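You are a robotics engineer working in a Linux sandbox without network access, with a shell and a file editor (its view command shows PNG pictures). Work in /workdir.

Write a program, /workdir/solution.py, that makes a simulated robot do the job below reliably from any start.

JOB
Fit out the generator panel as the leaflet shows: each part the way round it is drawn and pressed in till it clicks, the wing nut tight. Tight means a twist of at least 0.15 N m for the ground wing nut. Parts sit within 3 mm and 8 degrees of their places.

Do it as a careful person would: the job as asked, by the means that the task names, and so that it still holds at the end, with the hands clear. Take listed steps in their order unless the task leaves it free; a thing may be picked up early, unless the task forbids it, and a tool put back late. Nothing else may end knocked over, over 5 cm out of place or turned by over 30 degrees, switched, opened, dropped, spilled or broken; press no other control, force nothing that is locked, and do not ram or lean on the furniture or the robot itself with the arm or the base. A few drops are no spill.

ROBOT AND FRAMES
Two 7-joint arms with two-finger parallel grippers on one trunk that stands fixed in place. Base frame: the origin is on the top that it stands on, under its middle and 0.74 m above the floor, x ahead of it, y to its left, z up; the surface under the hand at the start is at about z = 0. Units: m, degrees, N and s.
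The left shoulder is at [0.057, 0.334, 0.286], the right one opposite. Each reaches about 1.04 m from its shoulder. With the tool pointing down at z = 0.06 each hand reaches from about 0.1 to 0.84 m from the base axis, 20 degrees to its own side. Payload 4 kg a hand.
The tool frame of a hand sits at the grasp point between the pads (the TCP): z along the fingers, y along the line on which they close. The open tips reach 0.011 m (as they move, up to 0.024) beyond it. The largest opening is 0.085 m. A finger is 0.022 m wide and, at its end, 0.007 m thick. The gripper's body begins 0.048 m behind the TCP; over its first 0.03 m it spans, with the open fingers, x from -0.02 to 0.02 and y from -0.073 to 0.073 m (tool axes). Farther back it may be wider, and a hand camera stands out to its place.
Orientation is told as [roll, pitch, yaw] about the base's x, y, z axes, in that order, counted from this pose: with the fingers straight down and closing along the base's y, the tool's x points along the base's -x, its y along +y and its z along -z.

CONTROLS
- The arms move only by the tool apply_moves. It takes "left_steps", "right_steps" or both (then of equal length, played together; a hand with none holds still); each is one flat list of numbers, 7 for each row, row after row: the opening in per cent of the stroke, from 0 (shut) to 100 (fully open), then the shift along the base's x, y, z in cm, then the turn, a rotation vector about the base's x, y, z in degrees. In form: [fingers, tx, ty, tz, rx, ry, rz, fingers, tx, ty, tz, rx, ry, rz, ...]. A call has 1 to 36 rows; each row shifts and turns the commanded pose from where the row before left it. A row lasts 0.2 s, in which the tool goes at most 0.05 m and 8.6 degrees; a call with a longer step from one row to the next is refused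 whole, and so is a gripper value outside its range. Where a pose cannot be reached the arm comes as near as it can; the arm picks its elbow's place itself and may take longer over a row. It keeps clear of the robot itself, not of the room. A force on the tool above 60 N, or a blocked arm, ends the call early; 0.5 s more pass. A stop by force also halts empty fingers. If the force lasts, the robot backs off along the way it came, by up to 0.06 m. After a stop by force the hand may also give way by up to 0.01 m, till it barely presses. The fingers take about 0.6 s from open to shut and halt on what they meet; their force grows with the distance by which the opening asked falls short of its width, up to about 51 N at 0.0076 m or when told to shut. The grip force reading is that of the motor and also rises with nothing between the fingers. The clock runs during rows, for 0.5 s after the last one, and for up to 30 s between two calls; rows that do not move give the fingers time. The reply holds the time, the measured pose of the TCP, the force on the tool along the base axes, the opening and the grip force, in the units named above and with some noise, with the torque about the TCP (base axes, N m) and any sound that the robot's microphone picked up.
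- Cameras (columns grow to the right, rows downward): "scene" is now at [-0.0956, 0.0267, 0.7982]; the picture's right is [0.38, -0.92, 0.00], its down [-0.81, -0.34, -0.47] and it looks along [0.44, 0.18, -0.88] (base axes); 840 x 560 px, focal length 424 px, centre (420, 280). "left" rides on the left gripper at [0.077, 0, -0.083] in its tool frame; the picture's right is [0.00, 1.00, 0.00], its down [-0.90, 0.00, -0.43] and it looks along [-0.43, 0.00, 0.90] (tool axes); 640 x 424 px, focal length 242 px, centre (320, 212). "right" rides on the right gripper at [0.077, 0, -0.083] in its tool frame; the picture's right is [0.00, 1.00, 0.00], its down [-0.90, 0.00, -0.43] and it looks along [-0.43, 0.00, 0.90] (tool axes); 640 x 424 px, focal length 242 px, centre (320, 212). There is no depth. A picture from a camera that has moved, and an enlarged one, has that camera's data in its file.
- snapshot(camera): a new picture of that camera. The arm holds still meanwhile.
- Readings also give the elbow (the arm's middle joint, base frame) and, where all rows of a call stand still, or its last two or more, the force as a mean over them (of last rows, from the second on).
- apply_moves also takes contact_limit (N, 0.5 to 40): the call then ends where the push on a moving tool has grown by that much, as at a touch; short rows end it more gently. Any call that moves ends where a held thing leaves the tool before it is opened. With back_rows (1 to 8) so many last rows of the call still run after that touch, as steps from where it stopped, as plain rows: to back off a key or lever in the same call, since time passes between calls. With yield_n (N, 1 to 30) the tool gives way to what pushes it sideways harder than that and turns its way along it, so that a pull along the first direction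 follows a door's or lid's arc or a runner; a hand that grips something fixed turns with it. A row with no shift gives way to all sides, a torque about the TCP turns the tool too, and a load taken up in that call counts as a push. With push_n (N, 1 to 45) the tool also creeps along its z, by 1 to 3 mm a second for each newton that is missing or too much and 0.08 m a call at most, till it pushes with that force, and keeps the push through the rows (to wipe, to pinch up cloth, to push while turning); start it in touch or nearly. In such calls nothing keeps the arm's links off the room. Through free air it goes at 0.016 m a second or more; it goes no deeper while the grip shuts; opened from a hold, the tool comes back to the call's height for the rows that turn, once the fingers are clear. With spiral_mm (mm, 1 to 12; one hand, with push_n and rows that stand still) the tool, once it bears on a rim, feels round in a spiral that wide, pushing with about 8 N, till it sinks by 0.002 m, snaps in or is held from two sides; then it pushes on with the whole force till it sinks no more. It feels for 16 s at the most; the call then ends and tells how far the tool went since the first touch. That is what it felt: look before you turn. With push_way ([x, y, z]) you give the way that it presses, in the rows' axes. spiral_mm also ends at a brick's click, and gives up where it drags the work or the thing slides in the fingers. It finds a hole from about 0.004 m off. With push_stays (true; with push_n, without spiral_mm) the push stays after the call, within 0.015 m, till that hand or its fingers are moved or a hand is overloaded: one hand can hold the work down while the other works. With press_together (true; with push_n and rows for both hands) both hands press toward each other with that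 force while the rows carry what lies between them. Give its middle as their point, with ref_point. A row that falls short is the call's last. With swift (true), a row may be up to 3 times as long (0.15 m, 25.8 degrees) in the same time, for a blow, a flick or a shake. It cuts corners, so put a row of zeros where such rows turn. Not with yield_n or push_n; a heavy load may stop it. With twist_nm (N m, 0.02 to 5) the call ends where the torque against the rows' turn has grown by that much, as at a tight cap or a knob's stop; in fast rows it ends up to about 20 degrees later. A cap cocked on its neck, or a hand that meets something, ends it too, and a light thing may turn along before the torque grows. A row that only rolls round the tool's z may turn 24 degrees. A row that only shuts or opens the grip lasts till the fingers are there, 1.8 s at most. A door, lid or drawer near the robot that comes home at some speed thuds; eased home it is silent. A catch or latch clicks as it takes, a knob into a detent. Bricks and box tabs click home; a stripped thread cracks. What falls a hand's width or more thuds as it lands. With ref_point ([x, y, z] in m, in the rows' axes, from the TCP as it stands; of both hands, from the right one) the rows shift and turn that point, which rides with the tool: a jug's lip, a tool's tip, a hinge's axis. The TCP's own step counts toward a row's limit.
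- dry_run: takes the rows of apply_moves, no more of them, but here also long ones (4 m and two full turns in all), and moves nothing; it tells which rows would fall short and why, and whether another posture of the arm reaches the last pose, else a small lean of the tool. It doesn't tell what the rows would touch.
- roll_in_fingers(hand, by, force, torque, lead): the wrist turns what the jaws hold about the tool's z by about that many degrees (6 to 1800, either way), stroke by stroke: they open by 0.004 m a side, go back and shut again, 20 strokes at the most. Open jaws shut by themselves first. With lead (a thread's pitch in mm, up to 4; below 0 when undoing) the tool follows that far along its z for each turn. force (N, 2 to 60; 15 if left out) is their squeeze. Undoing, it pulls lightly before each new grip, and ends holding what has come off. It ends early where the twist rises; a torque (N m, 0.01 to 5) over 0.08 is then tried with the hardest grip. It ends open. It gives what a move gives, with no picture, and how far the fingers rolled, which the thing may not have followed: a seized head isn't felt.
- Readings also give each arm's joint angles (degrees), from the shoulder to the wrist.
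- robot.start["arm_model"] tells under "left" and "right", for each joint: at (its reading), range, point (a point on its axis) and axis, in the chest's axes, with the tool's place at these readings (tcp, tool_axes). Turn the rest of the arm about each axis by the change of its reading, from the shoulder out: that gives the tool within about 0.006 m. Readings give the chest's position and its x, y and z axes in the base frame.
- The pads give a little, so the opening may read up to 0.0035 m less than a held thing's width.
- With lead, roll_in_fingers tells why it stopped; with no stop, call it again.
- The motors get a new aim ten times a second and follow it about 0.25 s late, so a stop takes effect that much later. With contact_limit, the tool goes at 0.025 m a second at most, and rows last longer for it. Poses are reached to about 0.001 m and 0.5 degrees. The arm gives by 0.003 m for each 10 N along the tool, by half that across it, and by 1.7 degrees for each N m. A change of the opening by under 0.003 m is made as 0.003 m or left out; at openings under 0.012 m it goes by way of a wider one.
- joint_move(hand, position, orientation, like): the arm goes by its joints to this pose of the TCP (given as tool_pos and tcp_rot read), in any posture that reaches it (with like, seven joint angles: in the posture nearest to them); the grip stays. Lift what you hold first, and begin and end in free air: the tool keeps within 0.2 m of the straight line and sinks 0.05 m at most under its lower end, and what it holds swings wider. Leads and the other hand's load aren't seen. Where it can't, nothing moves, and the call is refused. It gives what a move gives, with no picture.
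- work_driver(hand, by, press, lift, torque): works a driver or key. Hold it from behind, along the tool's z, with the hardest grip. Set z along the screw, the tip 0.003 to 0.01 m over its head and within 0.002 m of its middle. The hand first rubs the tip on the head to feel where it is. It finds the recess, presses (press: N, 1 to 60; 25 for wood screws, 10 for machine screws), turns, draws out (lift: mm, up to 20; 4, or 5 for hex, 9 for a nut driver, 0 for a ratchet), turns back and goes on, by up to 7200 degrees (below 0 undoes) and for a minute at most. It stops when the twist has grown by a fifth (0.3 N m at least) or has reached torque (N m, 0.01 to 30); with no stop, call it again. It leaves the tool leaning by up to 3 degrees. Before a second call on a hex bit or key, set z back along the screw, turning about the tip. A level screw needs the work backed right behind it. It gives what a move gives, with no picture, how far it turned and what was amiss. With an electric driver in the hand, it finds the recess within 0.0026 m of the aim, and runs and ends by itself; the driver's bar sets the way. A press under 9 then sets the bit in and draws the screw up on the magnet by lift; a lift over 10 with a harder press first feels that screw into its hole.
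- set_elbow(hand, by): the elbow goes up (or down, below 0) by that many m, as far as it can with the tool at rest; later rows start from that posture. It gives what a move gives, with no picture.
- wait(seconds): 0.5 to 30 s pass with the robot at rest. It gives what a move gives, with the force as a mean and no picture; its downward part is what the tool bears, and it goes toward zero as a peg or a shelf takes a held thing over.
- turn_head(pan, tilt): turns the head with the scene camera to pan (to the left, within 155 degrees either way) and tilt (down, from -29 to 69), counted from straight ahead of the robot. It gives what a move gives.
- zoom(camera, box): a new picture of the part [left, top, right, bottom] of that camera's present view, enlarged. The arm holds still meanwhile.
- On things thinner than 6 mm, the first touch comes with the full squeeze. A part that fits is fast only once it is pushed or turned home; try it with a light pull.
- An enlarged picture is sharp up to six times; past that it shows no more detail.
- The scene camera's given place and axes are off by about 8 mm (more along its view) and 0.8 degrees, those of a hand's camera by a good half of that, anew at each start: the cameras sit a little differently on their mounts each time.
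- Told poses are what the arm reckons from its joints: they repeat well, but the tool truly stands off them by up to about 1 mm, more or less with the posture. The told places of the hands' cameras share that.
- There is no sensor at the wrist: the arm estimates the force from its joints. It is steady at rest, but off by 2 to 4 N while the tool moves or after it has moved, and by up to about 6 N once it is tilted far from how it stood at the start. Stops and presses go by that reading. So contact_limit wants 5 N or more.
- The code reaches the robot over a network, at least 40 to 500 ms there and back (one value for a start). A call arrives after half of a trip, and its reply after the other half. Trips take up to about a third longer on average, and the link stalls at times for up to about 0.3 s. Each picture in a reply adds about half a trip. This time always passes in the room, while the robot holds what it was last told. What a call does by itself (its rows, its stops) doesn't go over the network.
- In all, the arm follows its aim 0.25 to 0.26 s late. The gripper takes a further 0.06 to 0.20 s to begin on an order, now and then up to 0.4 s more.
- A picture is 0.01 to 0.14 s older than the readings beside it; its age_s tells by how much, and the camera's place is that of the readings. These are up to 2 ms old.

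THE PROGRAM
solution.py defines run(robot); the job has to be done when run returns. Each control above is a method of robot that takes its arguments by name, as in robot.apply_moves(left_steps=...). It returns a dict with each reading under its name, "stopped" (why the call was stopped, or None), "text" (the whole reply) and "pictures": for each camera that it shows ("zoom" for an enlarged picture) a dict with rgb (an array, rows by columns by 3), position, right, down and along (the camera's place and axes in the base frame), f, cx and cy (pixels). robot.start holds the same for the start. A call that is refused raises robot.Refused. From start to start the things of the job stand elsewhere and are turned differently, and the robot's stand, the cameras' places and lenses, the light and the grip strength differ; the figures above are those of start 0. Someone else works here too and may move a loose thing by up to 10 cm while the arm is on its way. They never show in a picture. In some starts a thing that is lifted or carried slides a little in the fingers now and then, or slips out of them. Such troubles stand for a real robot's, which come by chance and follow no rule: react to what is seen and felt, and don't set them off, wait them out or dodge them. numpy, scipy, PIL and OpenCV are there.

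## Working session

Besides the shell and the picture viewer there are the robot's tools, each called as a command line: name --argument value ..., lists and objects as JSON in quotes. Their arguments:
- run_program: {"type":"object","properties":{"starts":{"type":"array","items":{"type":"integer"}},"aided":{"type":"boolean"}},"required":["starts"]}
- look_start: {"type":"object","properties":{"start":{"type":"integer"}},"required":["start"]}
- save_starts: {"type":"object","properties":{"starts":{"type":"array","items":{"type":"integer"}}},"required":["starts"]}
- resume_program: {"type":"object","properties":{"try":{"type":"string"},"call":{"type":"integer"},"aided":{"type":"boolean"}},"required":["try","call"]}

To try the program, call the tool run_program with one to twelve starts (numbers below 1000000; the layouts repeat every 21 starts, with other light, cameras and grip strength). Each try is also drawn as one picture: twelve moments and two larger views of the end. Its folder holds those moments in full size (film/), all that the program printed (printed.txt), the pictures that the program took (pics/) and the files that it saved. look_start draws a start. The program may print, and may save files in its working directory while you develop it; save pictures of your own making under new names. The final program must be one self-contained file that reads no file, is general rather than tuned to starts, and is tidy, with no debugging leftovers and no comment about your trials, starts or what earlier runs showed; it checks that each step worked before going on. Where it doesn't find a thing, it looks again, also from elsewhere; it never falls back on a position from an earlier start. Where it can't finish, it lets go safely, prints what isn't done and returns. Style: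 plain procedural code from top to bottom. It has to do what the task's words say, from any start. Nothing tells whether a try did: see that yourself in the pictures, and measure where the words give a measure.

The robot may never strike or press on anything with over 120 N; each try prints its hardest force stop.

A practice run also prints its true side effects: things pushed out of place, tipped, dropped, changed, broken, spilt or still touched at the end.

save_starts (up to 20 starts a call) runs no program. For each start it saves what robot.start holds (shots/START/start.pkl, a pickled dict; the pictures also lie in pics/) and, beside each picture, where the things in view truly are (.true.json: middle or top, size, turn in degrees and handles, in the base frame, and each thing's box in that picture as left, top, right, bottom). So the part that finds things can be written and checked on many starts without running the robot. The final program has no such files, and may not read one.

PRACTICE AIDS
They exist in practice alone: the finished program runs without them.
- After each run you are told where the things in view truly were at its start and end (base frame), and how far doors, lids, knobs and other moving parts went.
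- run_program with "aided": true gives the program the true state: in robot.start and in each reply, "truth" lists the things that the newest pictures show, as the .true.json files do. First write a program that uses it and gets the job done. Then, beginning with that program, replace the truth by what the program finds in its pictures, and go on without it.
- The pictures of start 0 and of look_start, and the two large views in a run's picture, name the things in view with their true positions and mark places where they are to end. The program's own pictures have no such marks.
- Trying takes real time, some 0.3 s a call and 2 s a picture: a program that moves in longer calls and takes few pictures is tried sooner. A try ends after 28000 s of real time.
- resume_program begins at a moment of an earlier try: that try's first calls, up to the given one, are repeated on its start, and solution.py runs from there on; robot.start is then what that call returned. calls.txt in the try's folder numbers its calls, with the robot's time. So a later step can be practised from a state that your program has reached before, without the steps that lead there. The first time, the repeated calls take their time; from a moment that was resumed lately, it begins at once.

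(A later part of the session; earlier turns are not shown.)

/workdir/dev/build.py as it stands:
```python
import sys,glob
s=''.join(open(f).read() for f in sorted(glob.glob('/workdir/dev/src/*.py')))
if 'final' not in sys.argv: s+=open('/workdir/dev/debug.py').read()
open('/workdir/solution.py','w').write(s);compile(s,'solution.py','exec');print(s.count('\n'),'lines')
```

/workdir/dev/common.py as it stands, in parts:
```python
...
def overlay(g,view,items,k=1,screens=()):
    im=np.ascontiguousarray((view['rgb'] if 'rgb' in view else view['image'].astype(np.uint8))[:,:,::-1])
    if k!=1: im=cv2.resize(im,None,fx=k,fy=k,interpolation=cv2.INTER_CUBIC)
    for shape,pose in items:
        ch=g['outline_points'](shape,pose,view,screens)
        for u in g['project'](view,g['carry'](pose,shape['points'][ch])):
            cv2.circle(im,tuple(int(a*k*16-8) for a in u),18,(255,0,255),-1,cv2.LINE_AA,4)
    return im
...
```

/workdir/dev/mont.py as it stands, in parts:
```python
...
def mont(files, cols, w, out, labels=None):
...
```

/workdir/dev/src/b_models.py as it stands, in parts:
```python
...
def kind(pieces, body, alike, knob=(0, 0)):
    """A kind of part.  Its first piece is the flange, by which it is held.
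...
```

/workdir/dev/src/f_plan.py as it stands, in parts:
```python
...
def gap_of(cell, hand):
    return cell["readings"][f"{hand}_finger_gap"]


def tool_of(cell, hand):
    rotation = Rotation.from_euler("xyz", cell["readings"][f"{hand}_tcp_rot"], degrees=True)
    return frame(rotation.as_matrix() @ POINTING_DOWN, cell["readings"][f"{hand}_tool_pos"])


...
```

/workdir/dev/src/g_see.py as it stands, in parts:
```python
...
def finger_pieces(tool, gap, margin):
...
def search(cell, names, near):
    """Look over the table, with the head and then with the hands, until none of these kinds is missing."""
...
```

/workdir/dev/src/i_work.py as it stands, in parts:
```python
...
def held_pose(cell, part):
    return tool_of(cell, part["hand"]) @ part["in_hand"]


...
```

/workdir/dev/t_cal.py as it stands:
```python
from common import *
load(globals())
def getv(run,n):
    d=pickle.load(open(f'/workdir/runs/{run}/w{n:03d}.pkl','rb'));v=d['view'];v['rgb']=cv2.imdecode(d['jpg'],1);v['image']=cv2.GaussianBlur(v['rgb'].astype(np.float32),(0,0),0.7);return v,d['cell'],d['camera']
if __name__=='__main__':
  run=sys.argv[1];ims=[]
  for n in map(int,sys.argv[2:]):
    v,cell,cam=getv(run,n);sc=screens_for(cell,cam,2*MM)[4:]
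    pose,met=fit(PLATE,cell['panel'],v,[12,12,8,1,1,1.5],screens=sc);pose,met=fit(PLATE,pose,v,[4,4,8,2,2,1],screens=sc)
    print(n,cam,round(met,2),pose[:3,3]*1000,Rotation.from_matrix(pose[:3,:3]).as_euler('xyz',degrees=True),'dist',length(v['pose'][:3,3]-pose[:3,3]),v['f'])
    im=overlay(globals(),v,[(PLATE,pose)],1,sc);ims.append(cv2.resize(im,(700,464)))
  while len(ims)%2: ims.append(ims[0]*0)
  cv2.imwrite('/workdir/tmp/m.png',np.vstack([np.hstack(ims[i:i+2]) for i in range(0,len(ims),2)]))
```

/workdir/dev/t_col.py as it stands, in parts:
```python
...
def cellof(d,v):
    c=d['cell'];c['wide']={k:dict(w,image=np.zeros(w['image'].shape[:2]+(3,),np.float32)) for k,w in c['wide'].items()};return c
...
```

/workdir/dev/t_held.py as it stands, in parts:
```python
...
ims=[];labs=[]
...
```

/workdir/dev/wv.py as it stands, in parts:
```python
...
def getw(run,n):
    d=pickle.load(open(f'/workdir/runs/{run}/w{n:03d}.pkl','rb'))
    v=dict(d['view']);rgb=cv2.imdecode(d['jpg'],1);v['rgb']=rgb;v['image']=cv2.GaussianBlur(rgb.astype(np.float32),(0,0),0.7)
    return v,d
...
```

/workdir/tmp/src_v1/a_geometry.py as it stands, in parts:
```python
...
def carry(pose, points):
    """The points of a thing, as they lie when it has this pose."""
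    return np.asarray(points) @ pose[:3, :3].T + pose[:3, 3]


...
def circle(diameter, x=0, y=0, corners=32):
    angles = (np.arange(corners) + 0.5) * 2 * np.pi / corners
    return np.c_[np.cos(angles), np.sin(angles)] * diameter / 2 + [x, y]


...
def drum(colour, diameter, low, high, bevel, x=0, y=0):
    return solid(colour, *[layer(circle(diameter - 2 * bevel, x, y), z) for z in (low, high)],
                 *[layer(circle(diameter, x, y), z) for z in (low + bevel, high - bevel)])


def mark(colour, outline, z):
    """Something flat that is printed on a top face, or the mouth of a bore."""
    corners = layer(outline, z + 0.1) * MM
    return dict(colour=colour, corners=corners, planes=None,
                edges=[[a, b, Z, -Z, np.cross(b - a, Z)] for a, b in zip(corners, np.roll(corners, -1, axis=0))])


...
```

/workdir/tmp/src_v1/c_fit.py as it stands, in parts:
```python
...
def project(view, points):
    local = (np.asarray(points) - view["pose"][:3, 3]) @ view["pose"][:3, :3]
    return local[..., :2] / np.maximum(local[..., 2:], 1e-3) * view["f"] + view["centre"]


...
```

resume_program --try "016_start9" --call 194 --aided true

```text
start 9: the program ran to its end; ended at 694 s after 246 calls; force stops 0; side effects: gp nut is still touched; picture: runs/017_start9/film.png
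truly, at the start (base frame, m): ground collar middle [0.373, 0.17, 0.005], turned -23.0 degrees; square outlet middle [0.858, 0.088, 0.017], turned 76.0 degrees; square outlet middle [0.697, -0.061, 0.017], turned 118.0 degrees; reset breaker middle [0.179, 0.13, 0.011], turned -6.0 degrees; reset breaker middle [-0.049, 0.09, 0.011], turned -23.0 degrees; round outlet middle [0.227, -0.217, 0.019], turned 23.0 degrees; accessory port middle [0.438, 0.216, 0.017], turned 72.0 degrees; engine switch middle [0.765, 0.008, 0.014], turned 151.0 degrees; volt meter middle [0.924, -0.025, 0.018], turned 150.0 degrees; hour meter middle [0.737, 0.177, 0.016], turned -37.0 degrees; green pilot light middle [0.75, -0.182, 0.013], turned -47.0 degrees; orange pilot light middle [0.801, -0.089, 0.013], turned -9.0 degrees; dust cap middle [0.059, -0.127, 0.009], turned 57.0 degrees; ground wing nut middle [0.099, 0.048, 0.009], turned -86.0 degrees; generator panel leaflet middle [0.494, -0.287, 0.133], turned 179.0 degrees
truly, at the end (base frame, m): ground collar middle [0.245, -0.032, 0.05], turned -22.0 degrees; square outlet middle [0.858, 0.088, 0.017], turned 76.0 degrees; square outlet middle [0.697, -0.061, 0.017], turned 118.0 degrees; reset breaker middle [0.179, 0.13, 0.011], turned -6.0 degrees; reset breaker middle [-0.049, 0.09, 0.011], turned -23.0 degrees; round outlet middle [0.227, -0.217, 0.019], turned 23.0 degrees; accessory port middle [0.438, 0.216, 0.017], turned 72.0 degrees; engine switch middle [0.765, 0.008, 0.014], turned 151.0 degrees; volt meter middle [0.924, -0.025, 0.018], turned 150.0 degrees; hour meter middle [0.737, 0.177, 0.016], turned -37.0 degrees; green pilot light middle [0.75, -0.182, 0.013], turned -47.0 degrees; orange pilot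 light middle [0.801, -0.089, 0.013], turned -9.0 degrees; dust cap middle [0.059, -0.127, 0.009], turned 57.0 degrees; ground wing nut middle [0.245, -0.031, 0.063], turned 39.0 degrees; generator panel leaflet middle [0.494, -0.287, 0.133], turned 179.0 degrees
aw 76.0 z 0.0796 gap 0.0156 ff 40.8 T 0.13 Fz -1.6 (99.0, 0.063)  
      T [0.16, 0.14, 0.15, 0.15, 0.15, 0.15]
fine 10 yaw 73.0 z 0.0796 gap 0.0156 ff 40.8 T 0.22 Fz 0.5 (96.0, 0.063)  
      T [0.23, 0.23, 0.24, 0.23, 0.23, 0.23]
fine 11 yaw 70.0 z 0.0796 gap 0.0156 ff 40.6 T 0.21 Fz 1.6 (93.0, 0.063)  
      T [0.2, 0.21, 0.2, 0.21, 0.2, 0.2]
fine 12 yaw 66.9 z 0.0796 gap 0.0156 ff 40.6 T 0.08 Fz 0.0 (90.0, 0.063)  
      T [0.08, 0.08, 0.08, 0.08, 0.08, 0.08]
fine 13 yaw 64.1 z 0.0796 gap 0.0156 ff 40.7 T 0.15 Fz -0.4 (87.0, 0.063)  
      T [0.15, 0.15, 0.15, 0.15, 0.14, 0.13]
fine 14 yaw 60.8 z 0.0796 gap 0.0156 ff 40.8 T 0.2 Fz -1.3 (84.0, 0.063)  
      T [0.2, 0.2, 0.19, 0.19, 0.21, 0.2]
fine 15 yaw 57.8 z 0.0796 gap 0.0156 ff 40.0 T -0.01 Fz -1.5 (81.0, 0.063)  
      T [0.0, 0.0, -0.01, -0.01, 0.01, 0.01]
fine 16 yaw 55.2 z 0.0796 gap 0.0156 ff 40.7 T 0.01 Fz -0.7 (78.0, 0.063)  
      T [0.01, 0.01, 0.01, 0.01, 0.01, 0.01]
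fine 17 yaw 51.9 z 0.0796 gap 0.0156 ff 41.2 T 0.0 Fz 0.5 (75.0, 0.063)  
      T [0.0, -0.01, 0.01, 0.0, 0.01, 0.0]
fine 18 yaw 49.3 z 0.0796 gap 0.0156 ff 40.4 T -0.07 Fz -0.5 (72.0, 0.063)  
      T [-0.07, -0.08, -0.08, -0.07, 0.03, 0.04]
fine 19 yaw 46.1 z 0.0796 gap 0.0156 ff 40.8 T 0.08 Fz 0.1 (69.0, 0.063)  
      T [0.08, 0.08, 0.08, 0.08, 0.07, 0.07]
fine 20 yaw 43.0 z 0.0796 gap 0.0156 ff 40.7 T 0.23 Fz 0.3 (66.0, 0.063)  
      T [0.21, 0.22, 0.22, 0.22, 0.22, 0.22]
fine 21 yaw 40.0 z 0.0796 gap 0.0156 ff 40.3 T 0.09 Fz 0.0 (63.0, 0.063)  
      T [0.09, 0.09, 0.1, 0.09, 0.09, 0.1]
fine 22 yaw 37.0 z 0.0796 gap 0.0156 ff 40.8 T 0.06 Fz 0.4 (60.0, 0.063)  
      T [0.05, 0.05, 0.06, 0.05, 0.05, 0.05]
fine 23 yaw 33.9 z 0.0796 gap 0.0156 ff 40.5 T 0.1 Fz -0.2 (57.0, 0.063)  
      T [0.1, 0.1, 0.1, 0.1, 0.1, 0.1]
fine 24 yaw 31.1 z 0.0796 gap 0.0156 ff 40.5 T 0.11 Fz -0.6 (54.0, 0.063)  
      T [0.12, 0.11, 0.11, 0.11, 0.12, 0.11]
fine 25 yaw 28.0 z 0.0796 gap 0.0156 ff 40.4 T 0.13 Fz 0.1 (51.0, 0.063)  
      T [0.14, 0.13, 0.14, 0.14, 0.13, 0.13]
fine 26 yaw 25.0 z 0.0796 gap 0.0156 ff 40.4 T 0.18 Fz -0.5 (48.0, 0.063)  
      T [0.19, 0.19, 0.19, 0.19, 0.19, 0.19]
fine 27 yaw 22.2 z 0.0796 gap 0.0156 ff 41.0 T 0.1 Fz 0.5 (45.0, 0.063)  
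      T [0.1, 0.1, 0.1, 0.1, 0.09, 0.09]
fine 28 yaw 18.9 z 0.0796 gap 0.0156 ff 40.6 T 0.11 Fz 1.0 (42.0, 0.063)  
      T [0.11, 0.11, 0.11, 0.11, 0.11, 0.1]
fine 29 yaw 15.9 z 0.0796 gap 0.0156 ff 40.7 T 0.08 Fz 0.6 (39.0, 0.063)  
      T [0.07, 0.08, 0.08, 0.07, 0.08, 0.08]
```

```bash
cd /workdir; grep -v "      T" runs/017_start9/printed.txt | head -40
```

```text
[0.2456, -0.0326, 0.08] [0.6, -0.2, 106.1]
shut yaw -73.8 z 0.0801 gap 0.0156 ff 40.7 T 0.2 Fz 0.5 (129.0, 0.065)  
0 0 yaw -104.3 z 0.0800 gap 0.0156 ff 40.8 T -0.13 Fz 1.0 (98.0, 0.065)  
0 1 yaw -133.9 z 0.0799 gap 0.0156 ff 41.0 T -0.03 Fz -0.5 (69.0, 0.065)  
0 2 yaw -163.8 z 0.0799 gap 0.0156 ff 41.0 T 0.04 Fz -2.1 (39.0, 0.065)  
0 3 yaw 166.2 z 0.0800 gap 0.0156 ff 41.1 T -0.22 Fz 0.9 (9.0, 0.065)  
0 4 yaw 136.0 z 0.0799 gap 0.0156 ff 41.1 T -0.08 Fz 0.0 (-21.0, 0.065)  
0 5 yaw 106.2 z 0.0798 gap 0.0156 ff 41.0 T -0.05 Fz 0.2 (-51.0, 0.065)  
shut yaw -73.8 z 0.0799 gap 0.0156 ff 40.6 T 0.09 Fz 0.1 (-51.0, 0.064)  
1 0 yaw -103.9 z 0.0798 gap 0.0156 ff 41.1 T 0.24 Fz -1.3 (-81.0, 0.064)  
1 1 yaw -133.9 z 0.0795 gap 0.0156 ff 40.5 T 0.09 Fz 0.1 (-111.0, 0.064)  
1 2 yaw -163.9 z 0.0794 gap 0.0156 ff 41.1 T 0.24 Fz 0.6 (-141.0, 0.064)  
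1 3 yaw 166.1 z 0.0794 gap 0.0156 ff 40.3 T 0.08 Fz -0.9 (-171.0, 0.064)  
1 4 yaw 136.3 z 0.0794 gap 0.0156 ff 40.4 T 0.14 Fz 0.8 (159.0, 0.064)  
1 5 yaw 106.0 z 0.0795 gap 0.0156 ff 41.1 T -0.04 Fz 0.7 (129.0, 0.064)  
shut yaw -73.8 z 0.0799 gap 0.0156 ff 40.4 T 0.1 Fz -1.8 (129.0, 0.064)  
2 0 yaw -103.9 z 0.0798 gap 0.0156 ff 41.0 T 0.14 Fz 0.1 (99.0, 0.064)  
2 1 yaw -134.2 z 0.0795 gap 0.0156 ff 40.8 T 0.14 Fz -0.7 (68.0, 0.064)  
2 2 yaw -163.9 z 0.0795 gap 0.0156 ff 41.1 T 0.06 Fz 0.5 (39.0, 0.064)  
2 3 yaw 166.0 z 0.0794 gap 0.0156 ff 40.6 T 0.12 Fz -0.3 (9.0, 0.064)  
2 4 yaw 136.0 z 0.0794 gap 0.0156 ff 40.8 T 0.19 Fz -0.5 (-21.0, 0.064)  
2 5 yaw 106.1 z 0.0793 gap 0.0156 ff 40.6 T 0.05 Fz -0.4 (-51.0, 0.064)  
shut yaw -73.9 z 0.0801 gap 0.0156 ff 40.7 T -0.22 Fz -0.9 (-51.0, 0.063)  
3 0 yaw -103.8 z 0.0800 gap 0.0156 ff 40.8 T -0.08 Fz 0.3 (-81.0, 0.063)  
3 1 yaw -134.0 z 0.0801 gap 0.0156 ff 41.1 T 0.13 Fz -0.1 (-111.0, 0.063)  
3 2 yaw -163.9 z 0.0800 gap 0.0156 ff 40.8 T -0.03 Fz 0.2 (-141.0, 0.063)  
3 3 yaw 165.8 z 0.0799 gap 0.0156 ff 40.6 T -0.04 Fz -1.1 (-172.0, 0.063)  
3 4 yaw 136.1 z 0.0798 gap 0.0156 ff 40.9 T 0.12 Fz 0.1 (159.0, 0.063)  
3 5 yaw 106.1 z 0.0797 gap 0.0156 ff 40.6 T 0.09 Fz 0.0 (129.0, 0.063)  
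fine 0 yaw 103.1 z 0.0797 gap 0.0156 ff 40.3 T 0.12 Fz -0.2 (126.0, 0.063)  
fine 1 yaw 100.1 z 0.0797 gap 0.0156 ff 41.3 T 0.01 Fz -0.9 (123.0, 0.063)  
fine 2 yaw 96.9 z 0.0797 gap 0.0156 ff 40.8 T 0.12 Fz -0.6 (120.0, 0.063)  
fine 3 yaw 94.1 z 0.0797 gap 0.0156 ff 40.9 T 0.0 Fz -0.1 (117.0, 0.063)  
fine 4 yaw 91.1 z 0.0797 gap 0.0156 ff 40.6 T -0.08 Fz 1.0 (114.0, 0.063)  
fine 5 yaw 87.7 z 0.0797 gap 0.0156 ff 40.9 T 0.11 Fz 1.1 (111.0, 0.063)  
fine 6 yaw 85.2 z 0.0796 gap 0.0156 ff 41.1 T -0.15 Fz -0.1 (108.0, 0.063)  
fine 7 yaw 81.9 z 0.0796 gap 0.0156 ff 41.0 T 0.02 Fz 0.6 (105.0, 0.063)  
fine 8 yaw 79.1 z 0.0796 gap 0.0156 ff 40.5 T -0.03 Fz -0.4 (102.0, 0.063)  
fine 9 yaw 76.0 z 0.0796 gap 0.0156 ff 40.8 T 0.13 Fz -1.6 (99.0, 0.063)  
fine 10 yaw 73.0 z 0.0796 gap 0.0156 ff 40.8 T 0.22 Fz 0.5 (96.0, 0.063)  
```

```bash
cd /workdir; cat > solution.py <<'E'
import numpy as np
def run(robot):
    r=robot.start
    def nut(r):
        t=[t for t in r.get('truth') or [] if t['name']=='ground wing nut']
        return t[0]['yaw'] if t else None
    def show(tag,r): print(tag,'yaw',r['right_tcp_rot'][2],'z %.4f gap %.4f ff %.1f'%(r['right_tool_pos'][2],r['right_finger_gap'],r['right_finger_force']),'T',r['right_wrist_torque'][2],nut(r),'lag %.0f'%((nut(r)-r['right_tcp_rot'][2]-23+90)%180-90),r.get('heard') or '',str(r['stopped'] or '')[:40])
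    lag=lambda r:(nut(r)-r['right_tcp_rot'][2]-23+90)%180-90
    for k in range(4):
        r=robot.apply_moves(right_steps=[55,0,0,0,0,0,0])
        r=robot.apply_moves(right_steps=[55,0,0,0.0,0,0,18]*10)
        r=robot.apply_moves(right_steps=[0,0,0,0,0,0,0]);show('shut',r)
        for i in range(30):
            r=robot.apply_moves(right_steps=[0,0,0,-0.002,0,0,-6])
            if abs(lag(r))>2: break
        show('%d %d'%(k,i),r)
        if abs(lag(r))>2: break
    for i in range(30):
        r=robot.apply_moves(right_steps=[0,0,0,0,0,0,-3]);show('fine %d'%i,r)
        if r.get('heard'): break
E
```

```text
(no output)
```

resume_program --try "017_start9" --call 246 --aided true

```text
start 9: the program ran to its end; ended at 531 s after 63 calls; force stops 0; side effects: gp nut is still touched; picture: runs/018_start9/film.png
truly, at the start (base frame, m): ground collar middle [0.373, 0.17, 0.005], turned -23.0 degrees; square outlet middle [0.858, 0.088, 0.017], turned 76.0 degrees; square outlet middle [0.697, -0.061, 0.017], turned 118.0 degrees; reset breaker middle [0.179, 0.13, 0.011], turned -6.0 degrees; reset breaker middle [-0.049, 0.09, 0.011], turned -23.0 degrees; round outlet middle [0.227, -0.217, 0.019], turned 23.0 degrees; accessory port middle [0.438, 0.216, 0.017], turned 72.0 degrees; engine switch middle [0.765, 0.008, 0.014], turned 151.0 degrees; volt meter middle [0.924, -0.025, 0.018], turned 150.0 degrees; hour meter middle [0.737, 0.177, 0.016], turned -37.0 degrees; green pilot light middle [0.75, -0.182, 0.013], turned -47.0 degrees; orange pilot light middle [0.801, -0.089, 0.013], turned -9.0 degrees; dust cap middle [0.059, -0.127, 0.009], turned 57.0 degrees; ground wing nut middle [0.099, 0.048, 0.009], turned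 -86.0 degrees; generator panel leaflet middle [0.494, -0.287, 0.133], turned 179.0 degrees
truly, at the end (base frame, m): ground collar middle [0.245, -0.032, 0.05], turned -24.0 degrees; square outlet middle [0.858, 0.088, 0.017], turned 76.0 degrees; square outlet middle [0.697, -0.061, 0.017], turned 118.0 degrees; reset breaker middle [0.179, 0.13, 0.011], turned -6.0 degrees; reset breaker middle [-0.049, 0.09, 0.011], turned -23.0 degrees; round outlet middle [0.227, -0.217, 0.019], turned 23.0 degrees; accessory port middle [0.438, 0.216, 0.017], turned 72.0 degrees; engine switch middle [0.765, 0.008, 0.014], turned 151.0 degrees; volt meter middle [0.924, -0.025, 0.018], turned 150.0 degrees; hour meter middle [0.737, 0.177, 0.016], turned -37.0 degrees; green pilot light middle [0.75, -0.182, 0.013], turned -47.0 degrees; orange pilot light middle [0.801, -0.089, 0.013], turned -9.0 degrees; dust cap middle [0.059, -0.127, 0.009], turned 57.0 degrees; ground wing nut middle [0.245, -0.031, 0.063], turned -136.0 degrees; generator panel leaflet middle [0.494, -0.287, 0.133], turned 179.0 degrees
shut yaw -82.9 z 0.0803 gap 0.0156 ff 40.7 T 0.11 120.0 lag -0  
0 29 yaw 97.7 z 0.0797 gap 0.0156 ff 41.2 T 0.23 -57.0 lag 2  
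fine 0 yaw 94.8 z 0.0797 gap 0.0159 ff 40.7 T 0.3 -60.0 lag 2  
fine 1 yaw 91.8 z 0.0798 gap 0.0159 ff 40.5 T 0.38 -62.0 lag 3  
fine 2 yaw 88.9 z 0.0798 gap 0.0159 ff 40.6 T 0.3 -64.0 lag 4  
fine 3 yaw 85.7 z 0.0798 gap 0.0159 ff 40.9 T 0.68 -67.0 lag 4  
fine 4 yaw 83.2 z 0.0798 gap 0.0159 ff 41.0 T 0.55 -68.0 lag 6  
fine 5 yaw 80.0 z 0.0797 gap 0.0159 ff 41.1 T 0.56 -71.0 lag 6  
fine 6 yaw 77.1 z 0.0797 gap 0.0159 ff 40.4 T 0.6 -74.0 lag 6  
fine 7 yaw 74.2 z 0.0797 gap 0.0164 ff 40.6 T 0.66 -76.0 lag 7  
fine 8 yaw 71.3 z 0.0797 gap 0.0164 ff 41.0 T 0.72 -79.0 lag 7  
fine 9 yaw 68.5 z 0.0797 gap 0.0164 ff 40.7 T 0.48 -81.0 lag 8  
fine 10 yaw 65.5 z 0.0797 gap 0.0164 ff 41.0 T 0.73 -84.0 lag 8  
fine 11 yaw 62.4 z 0.0797 gap 0.0164 ff 40.6 T 0.7 -87.0 lag 8  
fine 12 yaw 59.3 z 0.0797 gap 0.0168 ff 39.7 T 0.63 -90.0 lag 8  
fine 13 yaw 56.4 z 0.0797 gap 0.0168 ff 41.2 T 0.92 -92.0 lag 9  
fine 14 yaw 53.7 z 0.0797 gap 0.0168 ff 40.7 T 0.76 -95.0 lag 8  
fine 15 yaw 50.6 z 0.0797 gap 0.0168 ff 40.7 T 1.09 -98.0 lag 8  
fine 16 yaw 47.7 z 0.0797 gap 0.0168 ff 41.0 T 1.04 -101.0 lag 8  
fine 17 yaw 44.9 z 0.0797 gap 0.0168 ff 40.7 T 0.97 -103.0 lag 9  
fine 18 yaw 42.2 z 0.0797 gap 0.0172 ff 40.8 T 1.08 -106.0 lag 9  
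fine 19 yaw 39.1 z 0.0797 gap 0.0172 ff 40.9 T 1.39 -109.0 lag 9  
fine 20 yaw 36.2 z 0.0797 gap 0.0172 ff 41.1 T 1.0 -112.0 lag 9  
fine 21 yaw 33.4 z 0.0797 gap 0.0172 ff 40.6 T 1.22 -114.0 lag 10  
fine 22 yaw 30.1 z 0.0797 gap 0.0172 ff 40.6 T 1.08 -117.0 lag 10  
fine 23 yaw 27.5 z 0.0797 gap 0.0176 ff 40.9 T 1.29 -120.0 lag 10  
fine 24 yaw 24.4 z 0.0797 gap 0.0176 ff 40.5 T 1.22 -123.0 lag 10  
fine 25 yaw 21.6 z 0.0797 gap 0.0176 ff 41.0 T 1.26 -125.0 lag 10  
fine 26 yaw 18.8 z 0.0797 gap 0.0176 ff 40.3 T 1.43 -128.0 lag 10  
fine 27 yaw 15.6 z 0.0797 gap 0.0180 ff 40.9 T 1.52 -131.0 lag 10  
fine 28 yaw 13.0 z 0.0798 gap 0.0180 ff 40.5 T 1.49 -133.0 lag 11  
fine 29 yaw 10.3 z 0.0798 gap 0.0180 ff 40.8 T 1.63 -136.0 lag 11
```

```bash
cd /workdir; grep -B3 -A3 "left the tool" runs/01[0-6]*/printed.txt | grep -v "swing\|route" | cut -c1-220 | head -70; echo; grep -h "in hand" runs/016*/printed.txt | awk '{print}' | sed 's/ at \[.*|/ |/' | cut -c1-170 | head -120
```

```text
runs/014_start0/printed.txt-[ 881.8] recognise w098 [ 484. -103.   18.] round outlet at [ 488.  -104.4   19.2] yaw -1.0 lean 0 | true round outlet d [ 4.  -1.4  0.2] yaw -1.0 tilt 0
runs/014_start0/printed.txt-[ 881.8] plan right cost 1.5 direct True pitch 0
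runs/014_start0/printed.txt:[ 890.2]    ! apply_moves stopped in row 4 (right hand): the held thing left the tool; the commanded pose is now the measured one None
runs/014_start0/printed.txt-[ 890.2] pick_up True F [ 0.1 -1.6  2.4] gap 12.9 width 49.8
--
runs/014_start1/printed.txt-[ 478.9] recognise w033 [191. -33.  16.] hour meter at [192.2 -31.6  15.6] yaw 79.0 lean 0 | true hour meter d [ 0.2  0.4 -0.4] yaw 79.0 tilt 0
runs/014_start1/printed.txt-[ 478.9] plan left cost 1.9 direct True pitch 0
runs/014_start1/printed.txt:[ 490.7]    ! apply_moves stopped in row 4 (left hand): the held thing left the tool; the commanded pose is now the measured one None
runs/014_start1/printed.txt-[ 490.7] pick_up True F [ 0.3  0.5 -2.3] gap 30.7 width 50.0
runs/014_start1/printed.txt-[ 497.4] bring FAILED
--
runs/016_start16/printed.txt-[ 575.6] recognise w038 [645. 423.  18.] volt meter at [646.5 424.4  16.9] yaw -15.1 lean 0 | true volt meter d [-0.5  0.4 -1.1] yaw -15.0 tilt 0
runs/016_start16/printed.txt-[ 575.6] plan left cost 2.3 direct True pitch 0
runs/016_start16/printed.txt:[ 584.8]    ! apply_moves stopped in row 4 (left hand): the held thing left the tool; the commanded pose is now the measured one None
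runs/016_start16/printed.txt-[ 587.2] pick_up False F [-0.2  0.1 -0.4] gap 0.0 width 48.0
runs/016_start16/printed.txt-[ 587.2] recognise w040 [629. 436.  12.] volt meter at [645.6 427.3  16.9] yaw -15.1 lean 0 | true volt meter d [-0.4  0.3 -1.1] yaw -15.0 tilt 0
runs/016_start16/printed.txt-[ 587.2] search True []
--
runs/016_start16/printed.txt-[ 702.4] recognise w054 [670. 377.  18.] engine switch at [669.5 376.6  17.3] yaw -180.0 lean 0 | true engine switch d [ 0.5  0.6 -0.7] yaw 180.0 tilt 0
runs/016_start16/printed.txt-[ 702.4] plan left cost 1.7 direct True pitch 0
runs/016_start16/printed.txt-[ 712.1] pick_up True F [ 0.  -0.9 -0.1] gap 34.0 width 34.0
runs/016_start16/printed.txt:[ 714.8]    ! joint_move stopped (left hand): the held thing left the tool; the commanded pose is now the measured one thud
runs/016_start16/printed.txt-[ 716.3] bring FAILED
runs/016_start16/printed.txt-[ 716.3] recognise w056 [569. 320.  12.] engine switch at [567.3 325.8  17.5] yaw -152.1 lean 0 | true engine switch d [ 0.3  0.8 -0.5] yaw -152.0 tilt 0
--
runs/016_start6/printed.txt-[ 149.2] in hand w033 True [-0.   1.6  1.6] [-0.4 -0.   0. ] ground collar at [194.2  13.4 121.4] yaw 14.6 lean 0 | true ground collar d [-0.8  0.4  2.4] yaw 57.0 tilt 0
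runs/016_start6/printed.txt-[ 149.2] aim [ 0.3 -2.1 -0.1] [ 0. -0.  0.]
runs/016_start6/printed.txt:[ 150.8]    ! apply_moves stopped in row 2 (right hand): the held thing left the tool; the commanded pose is now the measured one None
runs/016_start6/printed.txt-[ 154.0] set_in False [ 0.3  0.3 23.1] [-0.   0.  -0.2]
runs/016_start6/printed.txt-[ 159.7] recognise w036 [186. 334.  12.] engine switch at [204.9 356.2  13.4] yaw 172.1 lean 80 | true engine switch d [-0.1  1.2 -0.6] yaw 172.0 tilt 79
--
runs/016_start8/printed.txt-[1199.0]    press 32 {} z 79.1 [260.5  51.2] F [-4.5  5.6 32.9] gap 15.6 
runs/016_start8/printed.txt-[1201.8]    ! apply_moves None snap
runs/016_start8/printed.txt-[1201.8]    press 45 {} z 77.3 [260.9  51. ] F [-4.7  6.5 44.4] gap 13.7 snap
runs/016_start8/printed.txt:[1203.2]    ! apply_moves stopped in row 1 (left hand): the held thing left the tool; the commanded pose is now the measured one None
runs/016_start8/printed.txt-[1204.6] fingertips 0 snap
runs/016_start8/printed.txt-[1204.6] STEP DONE accessory port
runs/016_start8/printed.txt-[1204.6] === STEP ('dust cap', (148, -36, 11)) call 756

[ 191.1] in hand w038 True [-0.8  0.2  1.9] [-0.7 -0.   0. ] ground collar | true ground collar d [0.5 2.1 1.1] yaw -12.0 tilt 0
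[ 220.3] in hand w042 True [ 1.7  0.2 -0.7] [-0.  -0.7  0.1] ground wing nut | true ground wing nut d [-0.8  0.6 -0.1] yaw -60.0 tilt 0
[ 693.4] in hand w046 True [-0.5  0.4 -3.9] [-0.   0.3  0.2] hour meter | true hour meter d [ 1.1  0.9 -0.1] yaw -90.0 tilt 0
[ 726.0] in hand w050 True [ 0.   0.3 -7. ] [ 0. -0.  0.] volt meter | true volt meter d [ 1.   0.4 -0.7] yaw -90.0 tilt 0
[ 769.1] in hand w054 True [-0.9 -0.6 -3.8] [0.4 3.8 0.3] engine switch | true engine switch d [-1.   0.1 -0.6] yaw -120.0 tilt 4
[ 797.3] in hand w057 True [0.1 1.1 0.3] [-0.2  0.   0.3] engine switch | true engine switch d [ 0.6 -0.2 -0.5] yaw -90.0 tilt 0
[ 828.1] in hand w061 True [-1.3 -0.6 -0.3] [ 0.2 -0.3  0.1] green pilot light | true green pilot light d [-0.1 -0.6  0.2] yaw 64.0 tilt 0
[ 862.2] in hand w065 True [-0.7 -1.5 -0.1] [ 0.4 -0.1  0.2] orange pilot light | true orange pilot light d [-0.6 -0.4 -0.9] yaw 78.0 tilt 0
[ 122.5] in hand w026 True [-1.3  0.4  0.5] [-0.7 -0.4  0. ] ground collar | true ground collar d [-0.5  0.8  2.1] yaw -86.0 tilt 1
[ 151.5] in hand w030 True [ 1.  -0.1 -0. ] [ 0.   0.4 -0. ] ground wing nut | true ground wing nut d [-0.6  0.4 -0.2] yaw -45.0 tilt 0
[ 556.0] in hand w035 True [-0.  -1.  -0.3] [ 0.  -0.5 -0.1] hour meter | true hour meter d [ 0.3  0.4 -0.7] yaw -135.0 tilt 0
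[ 607.5] in hand w043 True [ 0.5 -1.2 -0.8] [-0.3 -0.   0.3] volt meter | true volt meter d [-0.3  0.  -0.8] yaw -135.0 tilt 0
[ 687.5] in hand w052 True [-0.1 -0.  -1.4] [ 0.4 -0.1  0.4] engine switch | true engine switch d [ 0.2  0.1 -0.1] yaw -179.0 tilt 1
[ 733.6] in hand w059 True [-0.2 -1.1 -0.4] [-0.  -0.5  0.2] engine switch | true engine switch d [ 0.2  0.5 -1.1] yaw -135.0 tilt 0
[ 762.5] in hand w063 True [-0.2  0.6 -1.5] [-0.   0.1  0.1] green pilot light | true green pilot light d [ 0.3 -0.1 -1.1] yaw 49.0 tilt 1
[ 793.6] in hand w067 True [-0.2  1.4 -1.2] [ 0.3 -0.6 -0. ] orange pilot light | true orange pilot light d [-0.   0.1 -1.4] yaw -12.0 tilt 0
[ 837.3] in hand w074 True [ 0.5 -1.4 -1.5] [0.1 0.  0.2] square outlet | true square outlet d [-0.   0.   0.2] yaw -135.0 tilt 0
[ 149.7] in hand w032 True [1.5 0.9 1.7] [-0.7  0.4  0. ] ground collar | true ground collar d [2.1 0.9 2.1] yaw 7.0 tilt 0
[ 185.4] in hand w036 True [ 0.4  2.1 -0.7] [ 0.   0.9 -0.3] ground wing nut | true ground wing nut d [ 0.6 -0.9 -1. ] yaw 0.0 tilt 0
[ 141.4] in hand w026 True [ 1.2 -1.5  0.6] [0.1 0.1 0. ] ground collar | true ground collar d [ 0.4 -0.3  2.5] yaw 91.0 tilt 0
[ 180.4] in hand w030 True [-0.1  0.5 -0.4] [-0.  -0.2 -0. ] ground wing nut | true ground wing nut d [-0.4  0.5 -0.7] yaw -90.0 tilt 0
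[ 213.0] in hand w033 True [-1.3 -0.5  0.7] [-0.   1.8  0.7] ground wing nut | true ground wing nut d [0.4 0.4 0.1] yaw 30.0 tilt 0
[ 188.8] in hand w045 True [ 0.6 -0.   0.4] [-0.7  0.4 -0.1] ground collar | true ground collar d [-0.2 -0.5  0.2] yaw -59.0 tilt 0
[ 213.7] in hand w049 True [ 0.5  0.3 -0.3] [-0.  -1.4 -0.1] ground wing nut | true ground wing nut d [-0.6 -1.3 -1.2] yaw -60.0 tilt 0
[ 703.7] in hand w053 True [ 0.2 -1.2 -0.4] [ 0.  -0.  -0.3] hour meter | true hour meter d [-1.   0.6  0. ] yaw -90.0 tilt 0
[ 740.0] in hand w057 True [ 0.1 -0.4 -0.8] [-0.  -0.4 -0.5] volt meter | true volt meter d [-1.   0.9  0.6] yaw -90.0 tilt 0
[ 790.0] in hand w061 True [-1.2 -0.6  1.1] [-0.1 -0.1 -0.2] engine switch | true engine switch d [-0.3  0.8  0.5] yaw -90.0 tilt 0
[ 835.6] in hand w065 True [-0.9  0.1 -0.6] [ 0.1 -0.1  0.1] green pilot light | true green pilot light d [-1.2 -1.7 -0.3] yaw -38.0 tilt 0
[ 872.9] in hand w069 True [-1.3  0.7 -2.3] [0.1 0.  0.1] orange pilot light | true orange pilot light d [-0.9 -1.8 -0.2] yaw 140.0 tilt 0
[ 130.1] in hand w026 True [ 1.5 -0.8  0.7] [0.4 0.2 0. ] ground collar | true ground collar d [ 1.9 -1.4  1.5] yaw 98.0 tilt 0
[ 169.2] in hand w030 True [ 0.5  0.7 -0.5] [ 0.1 -0.4 -0.3] ground wing nut | true ground wing nut d [0.4 1.7 0.4] yaw 30.0 tilt 0
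[ 201.5] in hand w033 True [-0.1 -0.2 -0.2] [-0.  -1.3 -0.3] ground wing nut | true ground wing nut d [ 0.8 -0.3 -1.2] yaw 30.0 tilt 0
[ 971.6] in hand w037 True [-0.3 -1.  -0.6] [0.  0.3 0.8] hour meter | true hour meter d [0.5 0.2 0.2] yaw 0.0 tilt 1
[1021.5] in hand w041 True [ 0.3  0.8 -0.1] [-0.   0.6  0.2] volt meter | true volt meter d [ 0.1  1.3 -0.6] yaw 0.0 tilt 1
[1075.2] in hand w045 True [-1.1  0.9  0.3] [-0.   0.9 -0.1] engine switch | true engine switch d [-0.4  1.6  0.5] yaw 0.0 tilt 1
[1108.7] in hand w049 True [-0.7  0.2 -0.9] [ 1.  -0.6  0.1] green pilot light | true green pilot light d [0.4 0.7 0. ] yaw -78.0 tilt 0
[1141.0] in hand w053 True [-1.4  0.3 -1.2] [ 0.6 -1.1  0.1] orange pilot light | true orange pilot light d [ 0.5  1.7 -0.3] yaw 66.0 tilt 0
[1183.0] in hand w057 True [ 0.4  0.5 -2.6] [ 0.  -0.1  0.2] square outlet | true square outlet d [1.4 0.1 0.2] yaw 0.0 tilt 0
[ 148.9] in hand w036 True [-0.9  1.3  1.2] [0. 0. 0.] ground collar | true ground collar d [1.1 2.9 2.5] yaw -79.0 tilt 0
[ 174.8] in hand w040 True [-0.8 -0.4  0.2] [-0.1 -1.1  0.3] ground wing nut | true ground wing nut d [0.1 0.3 0.5] yaw 0.0 tilt 0
[ 203.7] in hand w043 True [ 1.4 -0.9 -0.5] [ 0.  -1.  -0.4] ground wing nut | true ground wing nut d [-0.5  1.2 -0.2] yaw 134.0 tilt 0
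[ 430.7] in hand w047 True [-0.7  0.4 -0.4] [-0.1 -0.  -0.1] hour meter | true hour meter d [-0.6  1.4 -0.4] yaw -135.0 tilt 0
[ 470.0] in hand w051 True [-2.3 -0.1  0.1] [0.  0.1 0.2] volt meter | true volt meter d [0.5 0.9 0.7] yaw -134.0 tilt 0
[ 504.2] in hand w055 True [-1.4 -0.3  1.9] [0.1 0.6 0.1] engine switch | true engine switch d [0.5 0.4 0.2] yaw 180.0 tilt 1
[ 532.0] in hand w058 True [-0.3  0.8 -0.5] [-0.   0.   0.2] engine switch | true engine switch d [ 1.2 -0.2  0.5] yaw -135.0 tilt 0
[ 559.4] in hand w062 True [-0.1 -0.3 -0.8] [ 0.7 -0.4  0. ] green pilot light | true green pilot light d [ 1.5  0.2 -0.2] yaw 113.0 tilt 0
[ 587.5] in hand w066 True [0.  0.1 0. ] [ 0.8 -0.4  0. ] orange pilot light | true orange pilot light d [0.9 1.  0.3] yaw -33.0 tilt 0
[ 616.4] in hand w070 True [-0.6  0.4  0.3] [0.  0.4 0. ] square outlet | true square outlet d [1.1 0.6 0.4] yaw -135.0 tilt 0
[ 644.6] in hand w074 True [ 0.6  0.4 -0.8] [-0.  -0.1  0.3] square outlet | true square outlet d [1.2 0.7 0.2] yaw -135.0 tilt 0
[ 687.6] in hand w078 True [-0.7 -0.2 -1.9] [-0.2 -0.9  0. ] reset breaker | true reset breaker d [ 0.2 -0.2  0.5] yaw -30.0 tilt 79
[ 718.3] in hand w081 True [-0.7  0.3  0.4] [-0.1 -0.4  0.2] reset breaker | true reset breaker d [0.8 0.3 0.4] yaw 45.0 tilt 1
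[ 790.6] in hand w089 True [-0.9 -0.2  0.1] [-0.3 -1.4  0. ] reset breaker | true reset breaker d [-0.1  1.5  0.1] yaw 60.0 tilt 79
[ 822.7] in hand w092 True [ 1.6 -0.6  1.7] [ 0.  -0.5 -0.1] reset breaker | true reset breaker d [-0.2  0.2  0. ] yaw 45.0 tilt 1
[ 873.3] in hand w103 True [-1.2 -0.2 -0.6] [ 0.1 -0.1 -0. ] round outlet | true round outlet d [1.  0.4 0.6] yaw 109.0 tilt 0
[ 903.5] in hand w108 True [-0.4  0.4  0.5] [ 0.1 -0.2  0. ] accessory port | true accessory port d [0.7 1.1 0.6] yaw -84.0 tilt 1
[ 928.0] in hand w112 True [ 0.2  0.1 -1.8] [-0.9  0.5  0.1] dust cap | true dust cap d [ 0.6  0.6 -0.6] yaw 65.0 tilt 0
[ 149.2] in hand w033 True [-0.   1.6  1.6] [-0.4 -0.   0. ] ground collar | true ground collar d [-0.8  0.4  2.4] yaw 57.0 tilt 0
[ 160.6] in hand w037 True [1.7 1.  2. ] [-0.1 -0.  -0.1] ground collar | true ground collar d [1.6 1.3 1.2] yaw 110.0 tilt 0
[ 189.0] in hand w041 True [-1.2 -1.3  0. ] [-0.  -0.7  0.3] ground wing nut | true ground wing nut d [ 1.   1.1 -0.4] yaw -60.0 tilt 1
[ 691.5] in hand w045 True [ 0.6  0.2 -1.5] [-0.3 -0.  -0.2] hour meter | true hour meter d [ 1.  -0.5 -0. ] yaw -90.0 tilt 1
[ 727.1] in hand w049 True [ 0.9  0.7 -1.1] [ 0.  -0.6 -0. ] volt meter | true volt meter d [ 1.8 -0.6 -0.5] yaw -90.0 tilt 0
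[ 761.8] in hand w053 True [-0.7  0.5  0.1] [-0.1  0.7 -0.2] engine switch | true engine switch d [ 1.5 -0.1 -0.1] yaw -90.0 tilt 1
[ 795.8] in hand w057 True [-0.3  0.1 -0.9] [ 0.4 -0.3 -0.1] green pilot light | true green pilot light d [ 1.1 -1.2 -0.3] yaw -94.0 tilt 0
[ 826.1] in hand w061 True [-0.6  0.4 -0.8] [-0.  -0.1 -0.2] orange pilot light | true orange pilot light d [ 1.5 -0.7  0.3] yaw 130.0 tilt 0
[ 865.3] in hand w065 True [ 0.3  0.1 -0.2] [ 0.3 -0.  -0.1] square outlet | true square outlet d [ 1.2 -0.4  0.3] yaw -90.0 tilt 0
[ 923.4] in hand w069 True [-0.8 -0.1  0.1] [-0.3  0.  -0.2] square outlet | true square outlet d [0.4 0.9 0.4] yaw -90.0 tilt 0
[ 964.2] in hand w073 True [ 0.3  1.6 -0.5] [ 0.1 -0.8 -0.1] reset breaker | true reset breaker d [ 1.  -0.5 -0.5] yaw 90.0 tilt 1
[ 987.1] in hand w076 True [-0.3 -1.4 -0.7] [ 0.  -0.2 -0.1] reset breaker | true reset breaker d [ 1.1  0.6 -0.7] yaw 90.0 tilt 1
[1026.7] in hand w080 True [ 0.6  0.4 -0.3] [-0.6 -1.   0.1] reset breaker | true reset breaker d [-0.1  0.5  0. ] yaw -31.0 tilt 79
[1069.5] in hand w083 True [-1.2 -0.7  1.4] [-0.1  0.   0.3] reset breaker | true reset breaker d [ 1.2 -0.3 -0.5] yaw -90.0 tilt 1
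[1124.7] in hand w087 True [-1.2  1.2 -0.1] [ 0.1  0.  -0.5] round outlet | true round outlet d [0.4 0.3 0.4] yaw 29.0 tilt 1
[1174.2] in hand w091 True [ 0.4 -0.7  0. ] [-0.6 -0.3 -0. ] accessory port | true accessory port d [ 1.9 -1.2 -0.4] yaw -22.0 tilt 0
[1220.1] in hand w095 True [-1.   3.5 -3.9] [ 6.4  3.7 -0.2] dust cap | true dust cap d [ 1.5  1.7 -4.2] yaw -28.0 tilt 0
[ 210.4] in hand w041 True [0.4 1.7 0.3] [-0.8  0.5  0. ] ground collar | true ground collar d [0.7 2.  2.2] yaw -23.0 tilt 1
[ 235.3] in hand w045 True [0.4 0.7 1.1] [-0.2  0.1 -0.4] ground wing nut | true ground wing nut d [0.4 0.7 0.1] yaw -150.0 tilt 1
[ 260.8] in hand w048 True [-0.  -0.6  0.2] [ 0.  -0.8  0. ] ground wing nut | true ground wing nut d [ 0.   0.8 -0.4] yaw -60.0 tilt 0
```

```bash
cd /workdir/dev; python3 build.py; cat wv.py t_held.py; grep -h "in hand.*ground collar at" ../runs/016*/printed.txt | awk '{print $0}' | cut -c1-30; grep -l "ground collar" ../runs/016*/printed.txt | wc -l
```

```text
1863 lines
# helpers for the saved views
from common import *
load(globals())
def getw(run,n):
    d=pickle.load(open(f'/workdir/runs/{run}/w{n:03d}.pkl','rb'))
    v=dict(d['view']);rgb=cv2.imdecode(d['jpg'],1);v['rgb']=rgb;v['image']=cv2.GaussianBlur(rgb.astype(np.float32),(0,0),0.7)
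    return v,d
if __name__=='__main__':
    ims=[];labs=[]
    for a in sys.argv[3:]:
        if '_' in a: run=a;continue
        v,d=getw(run,int(a))
        ims.append(overlay(globals(),v,[(KINDS[p['name']],p['pose']) for p in d['cell']['parts'] if p['state']!='held']) if os.environ.get('OV') else np.ascontiguousarray(v['rgb'][:,:,::-1]));labs.append(run[-9:]+' '+a+' '+d['camera'])
    mont(ims,int(sys.argv[1]),int(sys.argv[2]),'/workdir/tmp/m.png',labs)
from t_cal import *
ims=[];labs=[]
for a in sys.argv[1:]:
    if '_' in a: run=a;continue
    v,cell,cam=getv(run,int(a));part=[p for p in cell['parts'] if p['state']=='held'][0]
    T=held_pose(cell,part);c=project(v,carry(T,KINDS[part['name']]['middle']));k=2
    ok=measure_in_hand(cell,part,v)
    im=overlay(globals(),v,[(KINDS[part['name']],part['pose'])],k,finger_pieces(tool_of(cell,cam),gap_of(cell,cam),0.5*MM))
    im0=overlay(globals(),v,[],k);g=lambda im:(255*(im/255.)**0.6).astype(np.uint8)
    ims+=[g(im0),g(im)];labs+=[a,str(ok)]
mont(ims,2,760,'/workdir/tmp/m.png',labs)
[ 191.1] in hand w038 True [-0
[ 122.5] in hand w026 True [-1
[ 149.7] in hand w032 True [1.
[ 141.4] in hand w026 True [ 1
[ 188.8] in hand w045 True [ 0
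[ 130.1] in hand w026 True [ 1
[ 148.9] in hand w036 True [-0
[ 149.2] in hand w033 True [-0
[ 160.6] in hand w037 True [1.
[ 210.4] in hand w041 True [0.
12
```

```bash
cd /workdir/dev; cat > t_collar.py <<'E'
from t_col import *
def inhand(run,name):
    for l in open(f'/workdir/runs/{run}/printed.txt'):
        m=re.search(r'in hand w(\d+) .*\] '+name+' at',l)
        if m: yield int(m[1])
runs=[os.path.basename(r) for r in sorted(glob.glob('/workdir/runs/016*'))]
views=[(run,n,*getw(run,n)) for run in runs for n in inhand(run,'ground collar')]
def trial(sh,show=False):
    out=[];ims=[]
    for run,n,v,d in views:
        cell=cellof(d,v);part=[p for p in cell['parts'] if p['state']=='held'][0];tool=tool_of(cell,part['hand'])
        t=[t for t in cell['readings']['truth'] if t['name']=='ground collar'][0]
        T=held_pose(cell,part);T[:3,3]+=t['centre']-carry(T,sh['middle'])
        fingers = finger_pieces(tool, gap_of(cell, part["hand"]), 0.5 * MM)
        P,met=fit(sh,T,v,[1.5,1.5,2.5,0,1,1],tool[:3,:3],fingers)
        out.append([met,*(carry(P,sh['middle'])-t['centre'])@tool[:3,:3]*1000])
        if show:
            k=2;im=overlay(globals(),v,[(sh,P)],k);c=(project(v,carry(P,sh['middle']))*k).astype(int);h=190
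            ims.append(np.ascontiguousarray(im[max(c[1]-h,0):c[1]+h,max(c[0]-h,0):c[0]+h]))
    if show: mont(ims,5,300,'/workdir/tmp/m.png',[r[0][-7:] for r in views])
    return np.array(out)
if __name__=='__main__':
  for D,H,B,bev in [(17.5,9,8.6,.6),(18,9,8.6,.6),(18.4,9,8.6,.6),(18,9,9,.6),(18,9,8,.6),(18,10,8.6,.6),(18,8,8.6,.6),(18,9,8.6,.2),(18,9,8.6,1)]:
    sh=kind([drum("warm", D, 0, H, bev), mark("any", circle(B), H)], [], 0)
    o=trial(sh,(D,H,B,bev)==(18,9,8.6,.6));print(D,H,B,bev,o.mean(0).round(2),o.std(0).round(2))
E
python3 t_collar.py; python3 t_held.py 016_start8 95; cp ../tmp/m.png ../tmp/m2.png; python3 - <<'E'
import os;os.chdir('/workdir/dev')
from t_collar import *
trial(kind([drum("warm", 18, 0, 9, .6), mark("any", circle(8.6), 9)], [], 0),True)
E
```

```text
17.5 9 8.6 0.6 [ 0.78  1.56  0.02 -2.  ] [0.03 0.95 0.82 0.7 ]
18 9 8.6 0.6 [ 0.81  0.27  0.03 -0.26] [0.04 0.95 0.85 0.69]
18.4 9 8.6 0.6 [ 0.81 -0.78  0.05  1.14] [0.05 0.95 0.9  0.67]
18 9 9 0.6 [0.76 0.07 0.03 0.01] [0.04 0.94 0.86 0.64]
18 9 8 0.6 [ 0.75  0.42 -0.01 -0.5 ] [0.03 0.98 0.9  0.74]
18 10 8.6 0.6 [ 0.81 -1.49  0.07  2.28] [0.04 1.03 0.91 0.9 ]
18 8 8.6 0.6 [ 0.73  2.    0.01 -2.81] [0.04 0.85 0.8  0.48]
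18 9 8.6 0.2 [ 0.81 -1.    0.07  1.48] [0.03 0.99 0.91 0.75]
18 9 8.6 1 [ 0.76  1.46  0.01 -1.92] [0.04 0.91 0.81 0.59]
```

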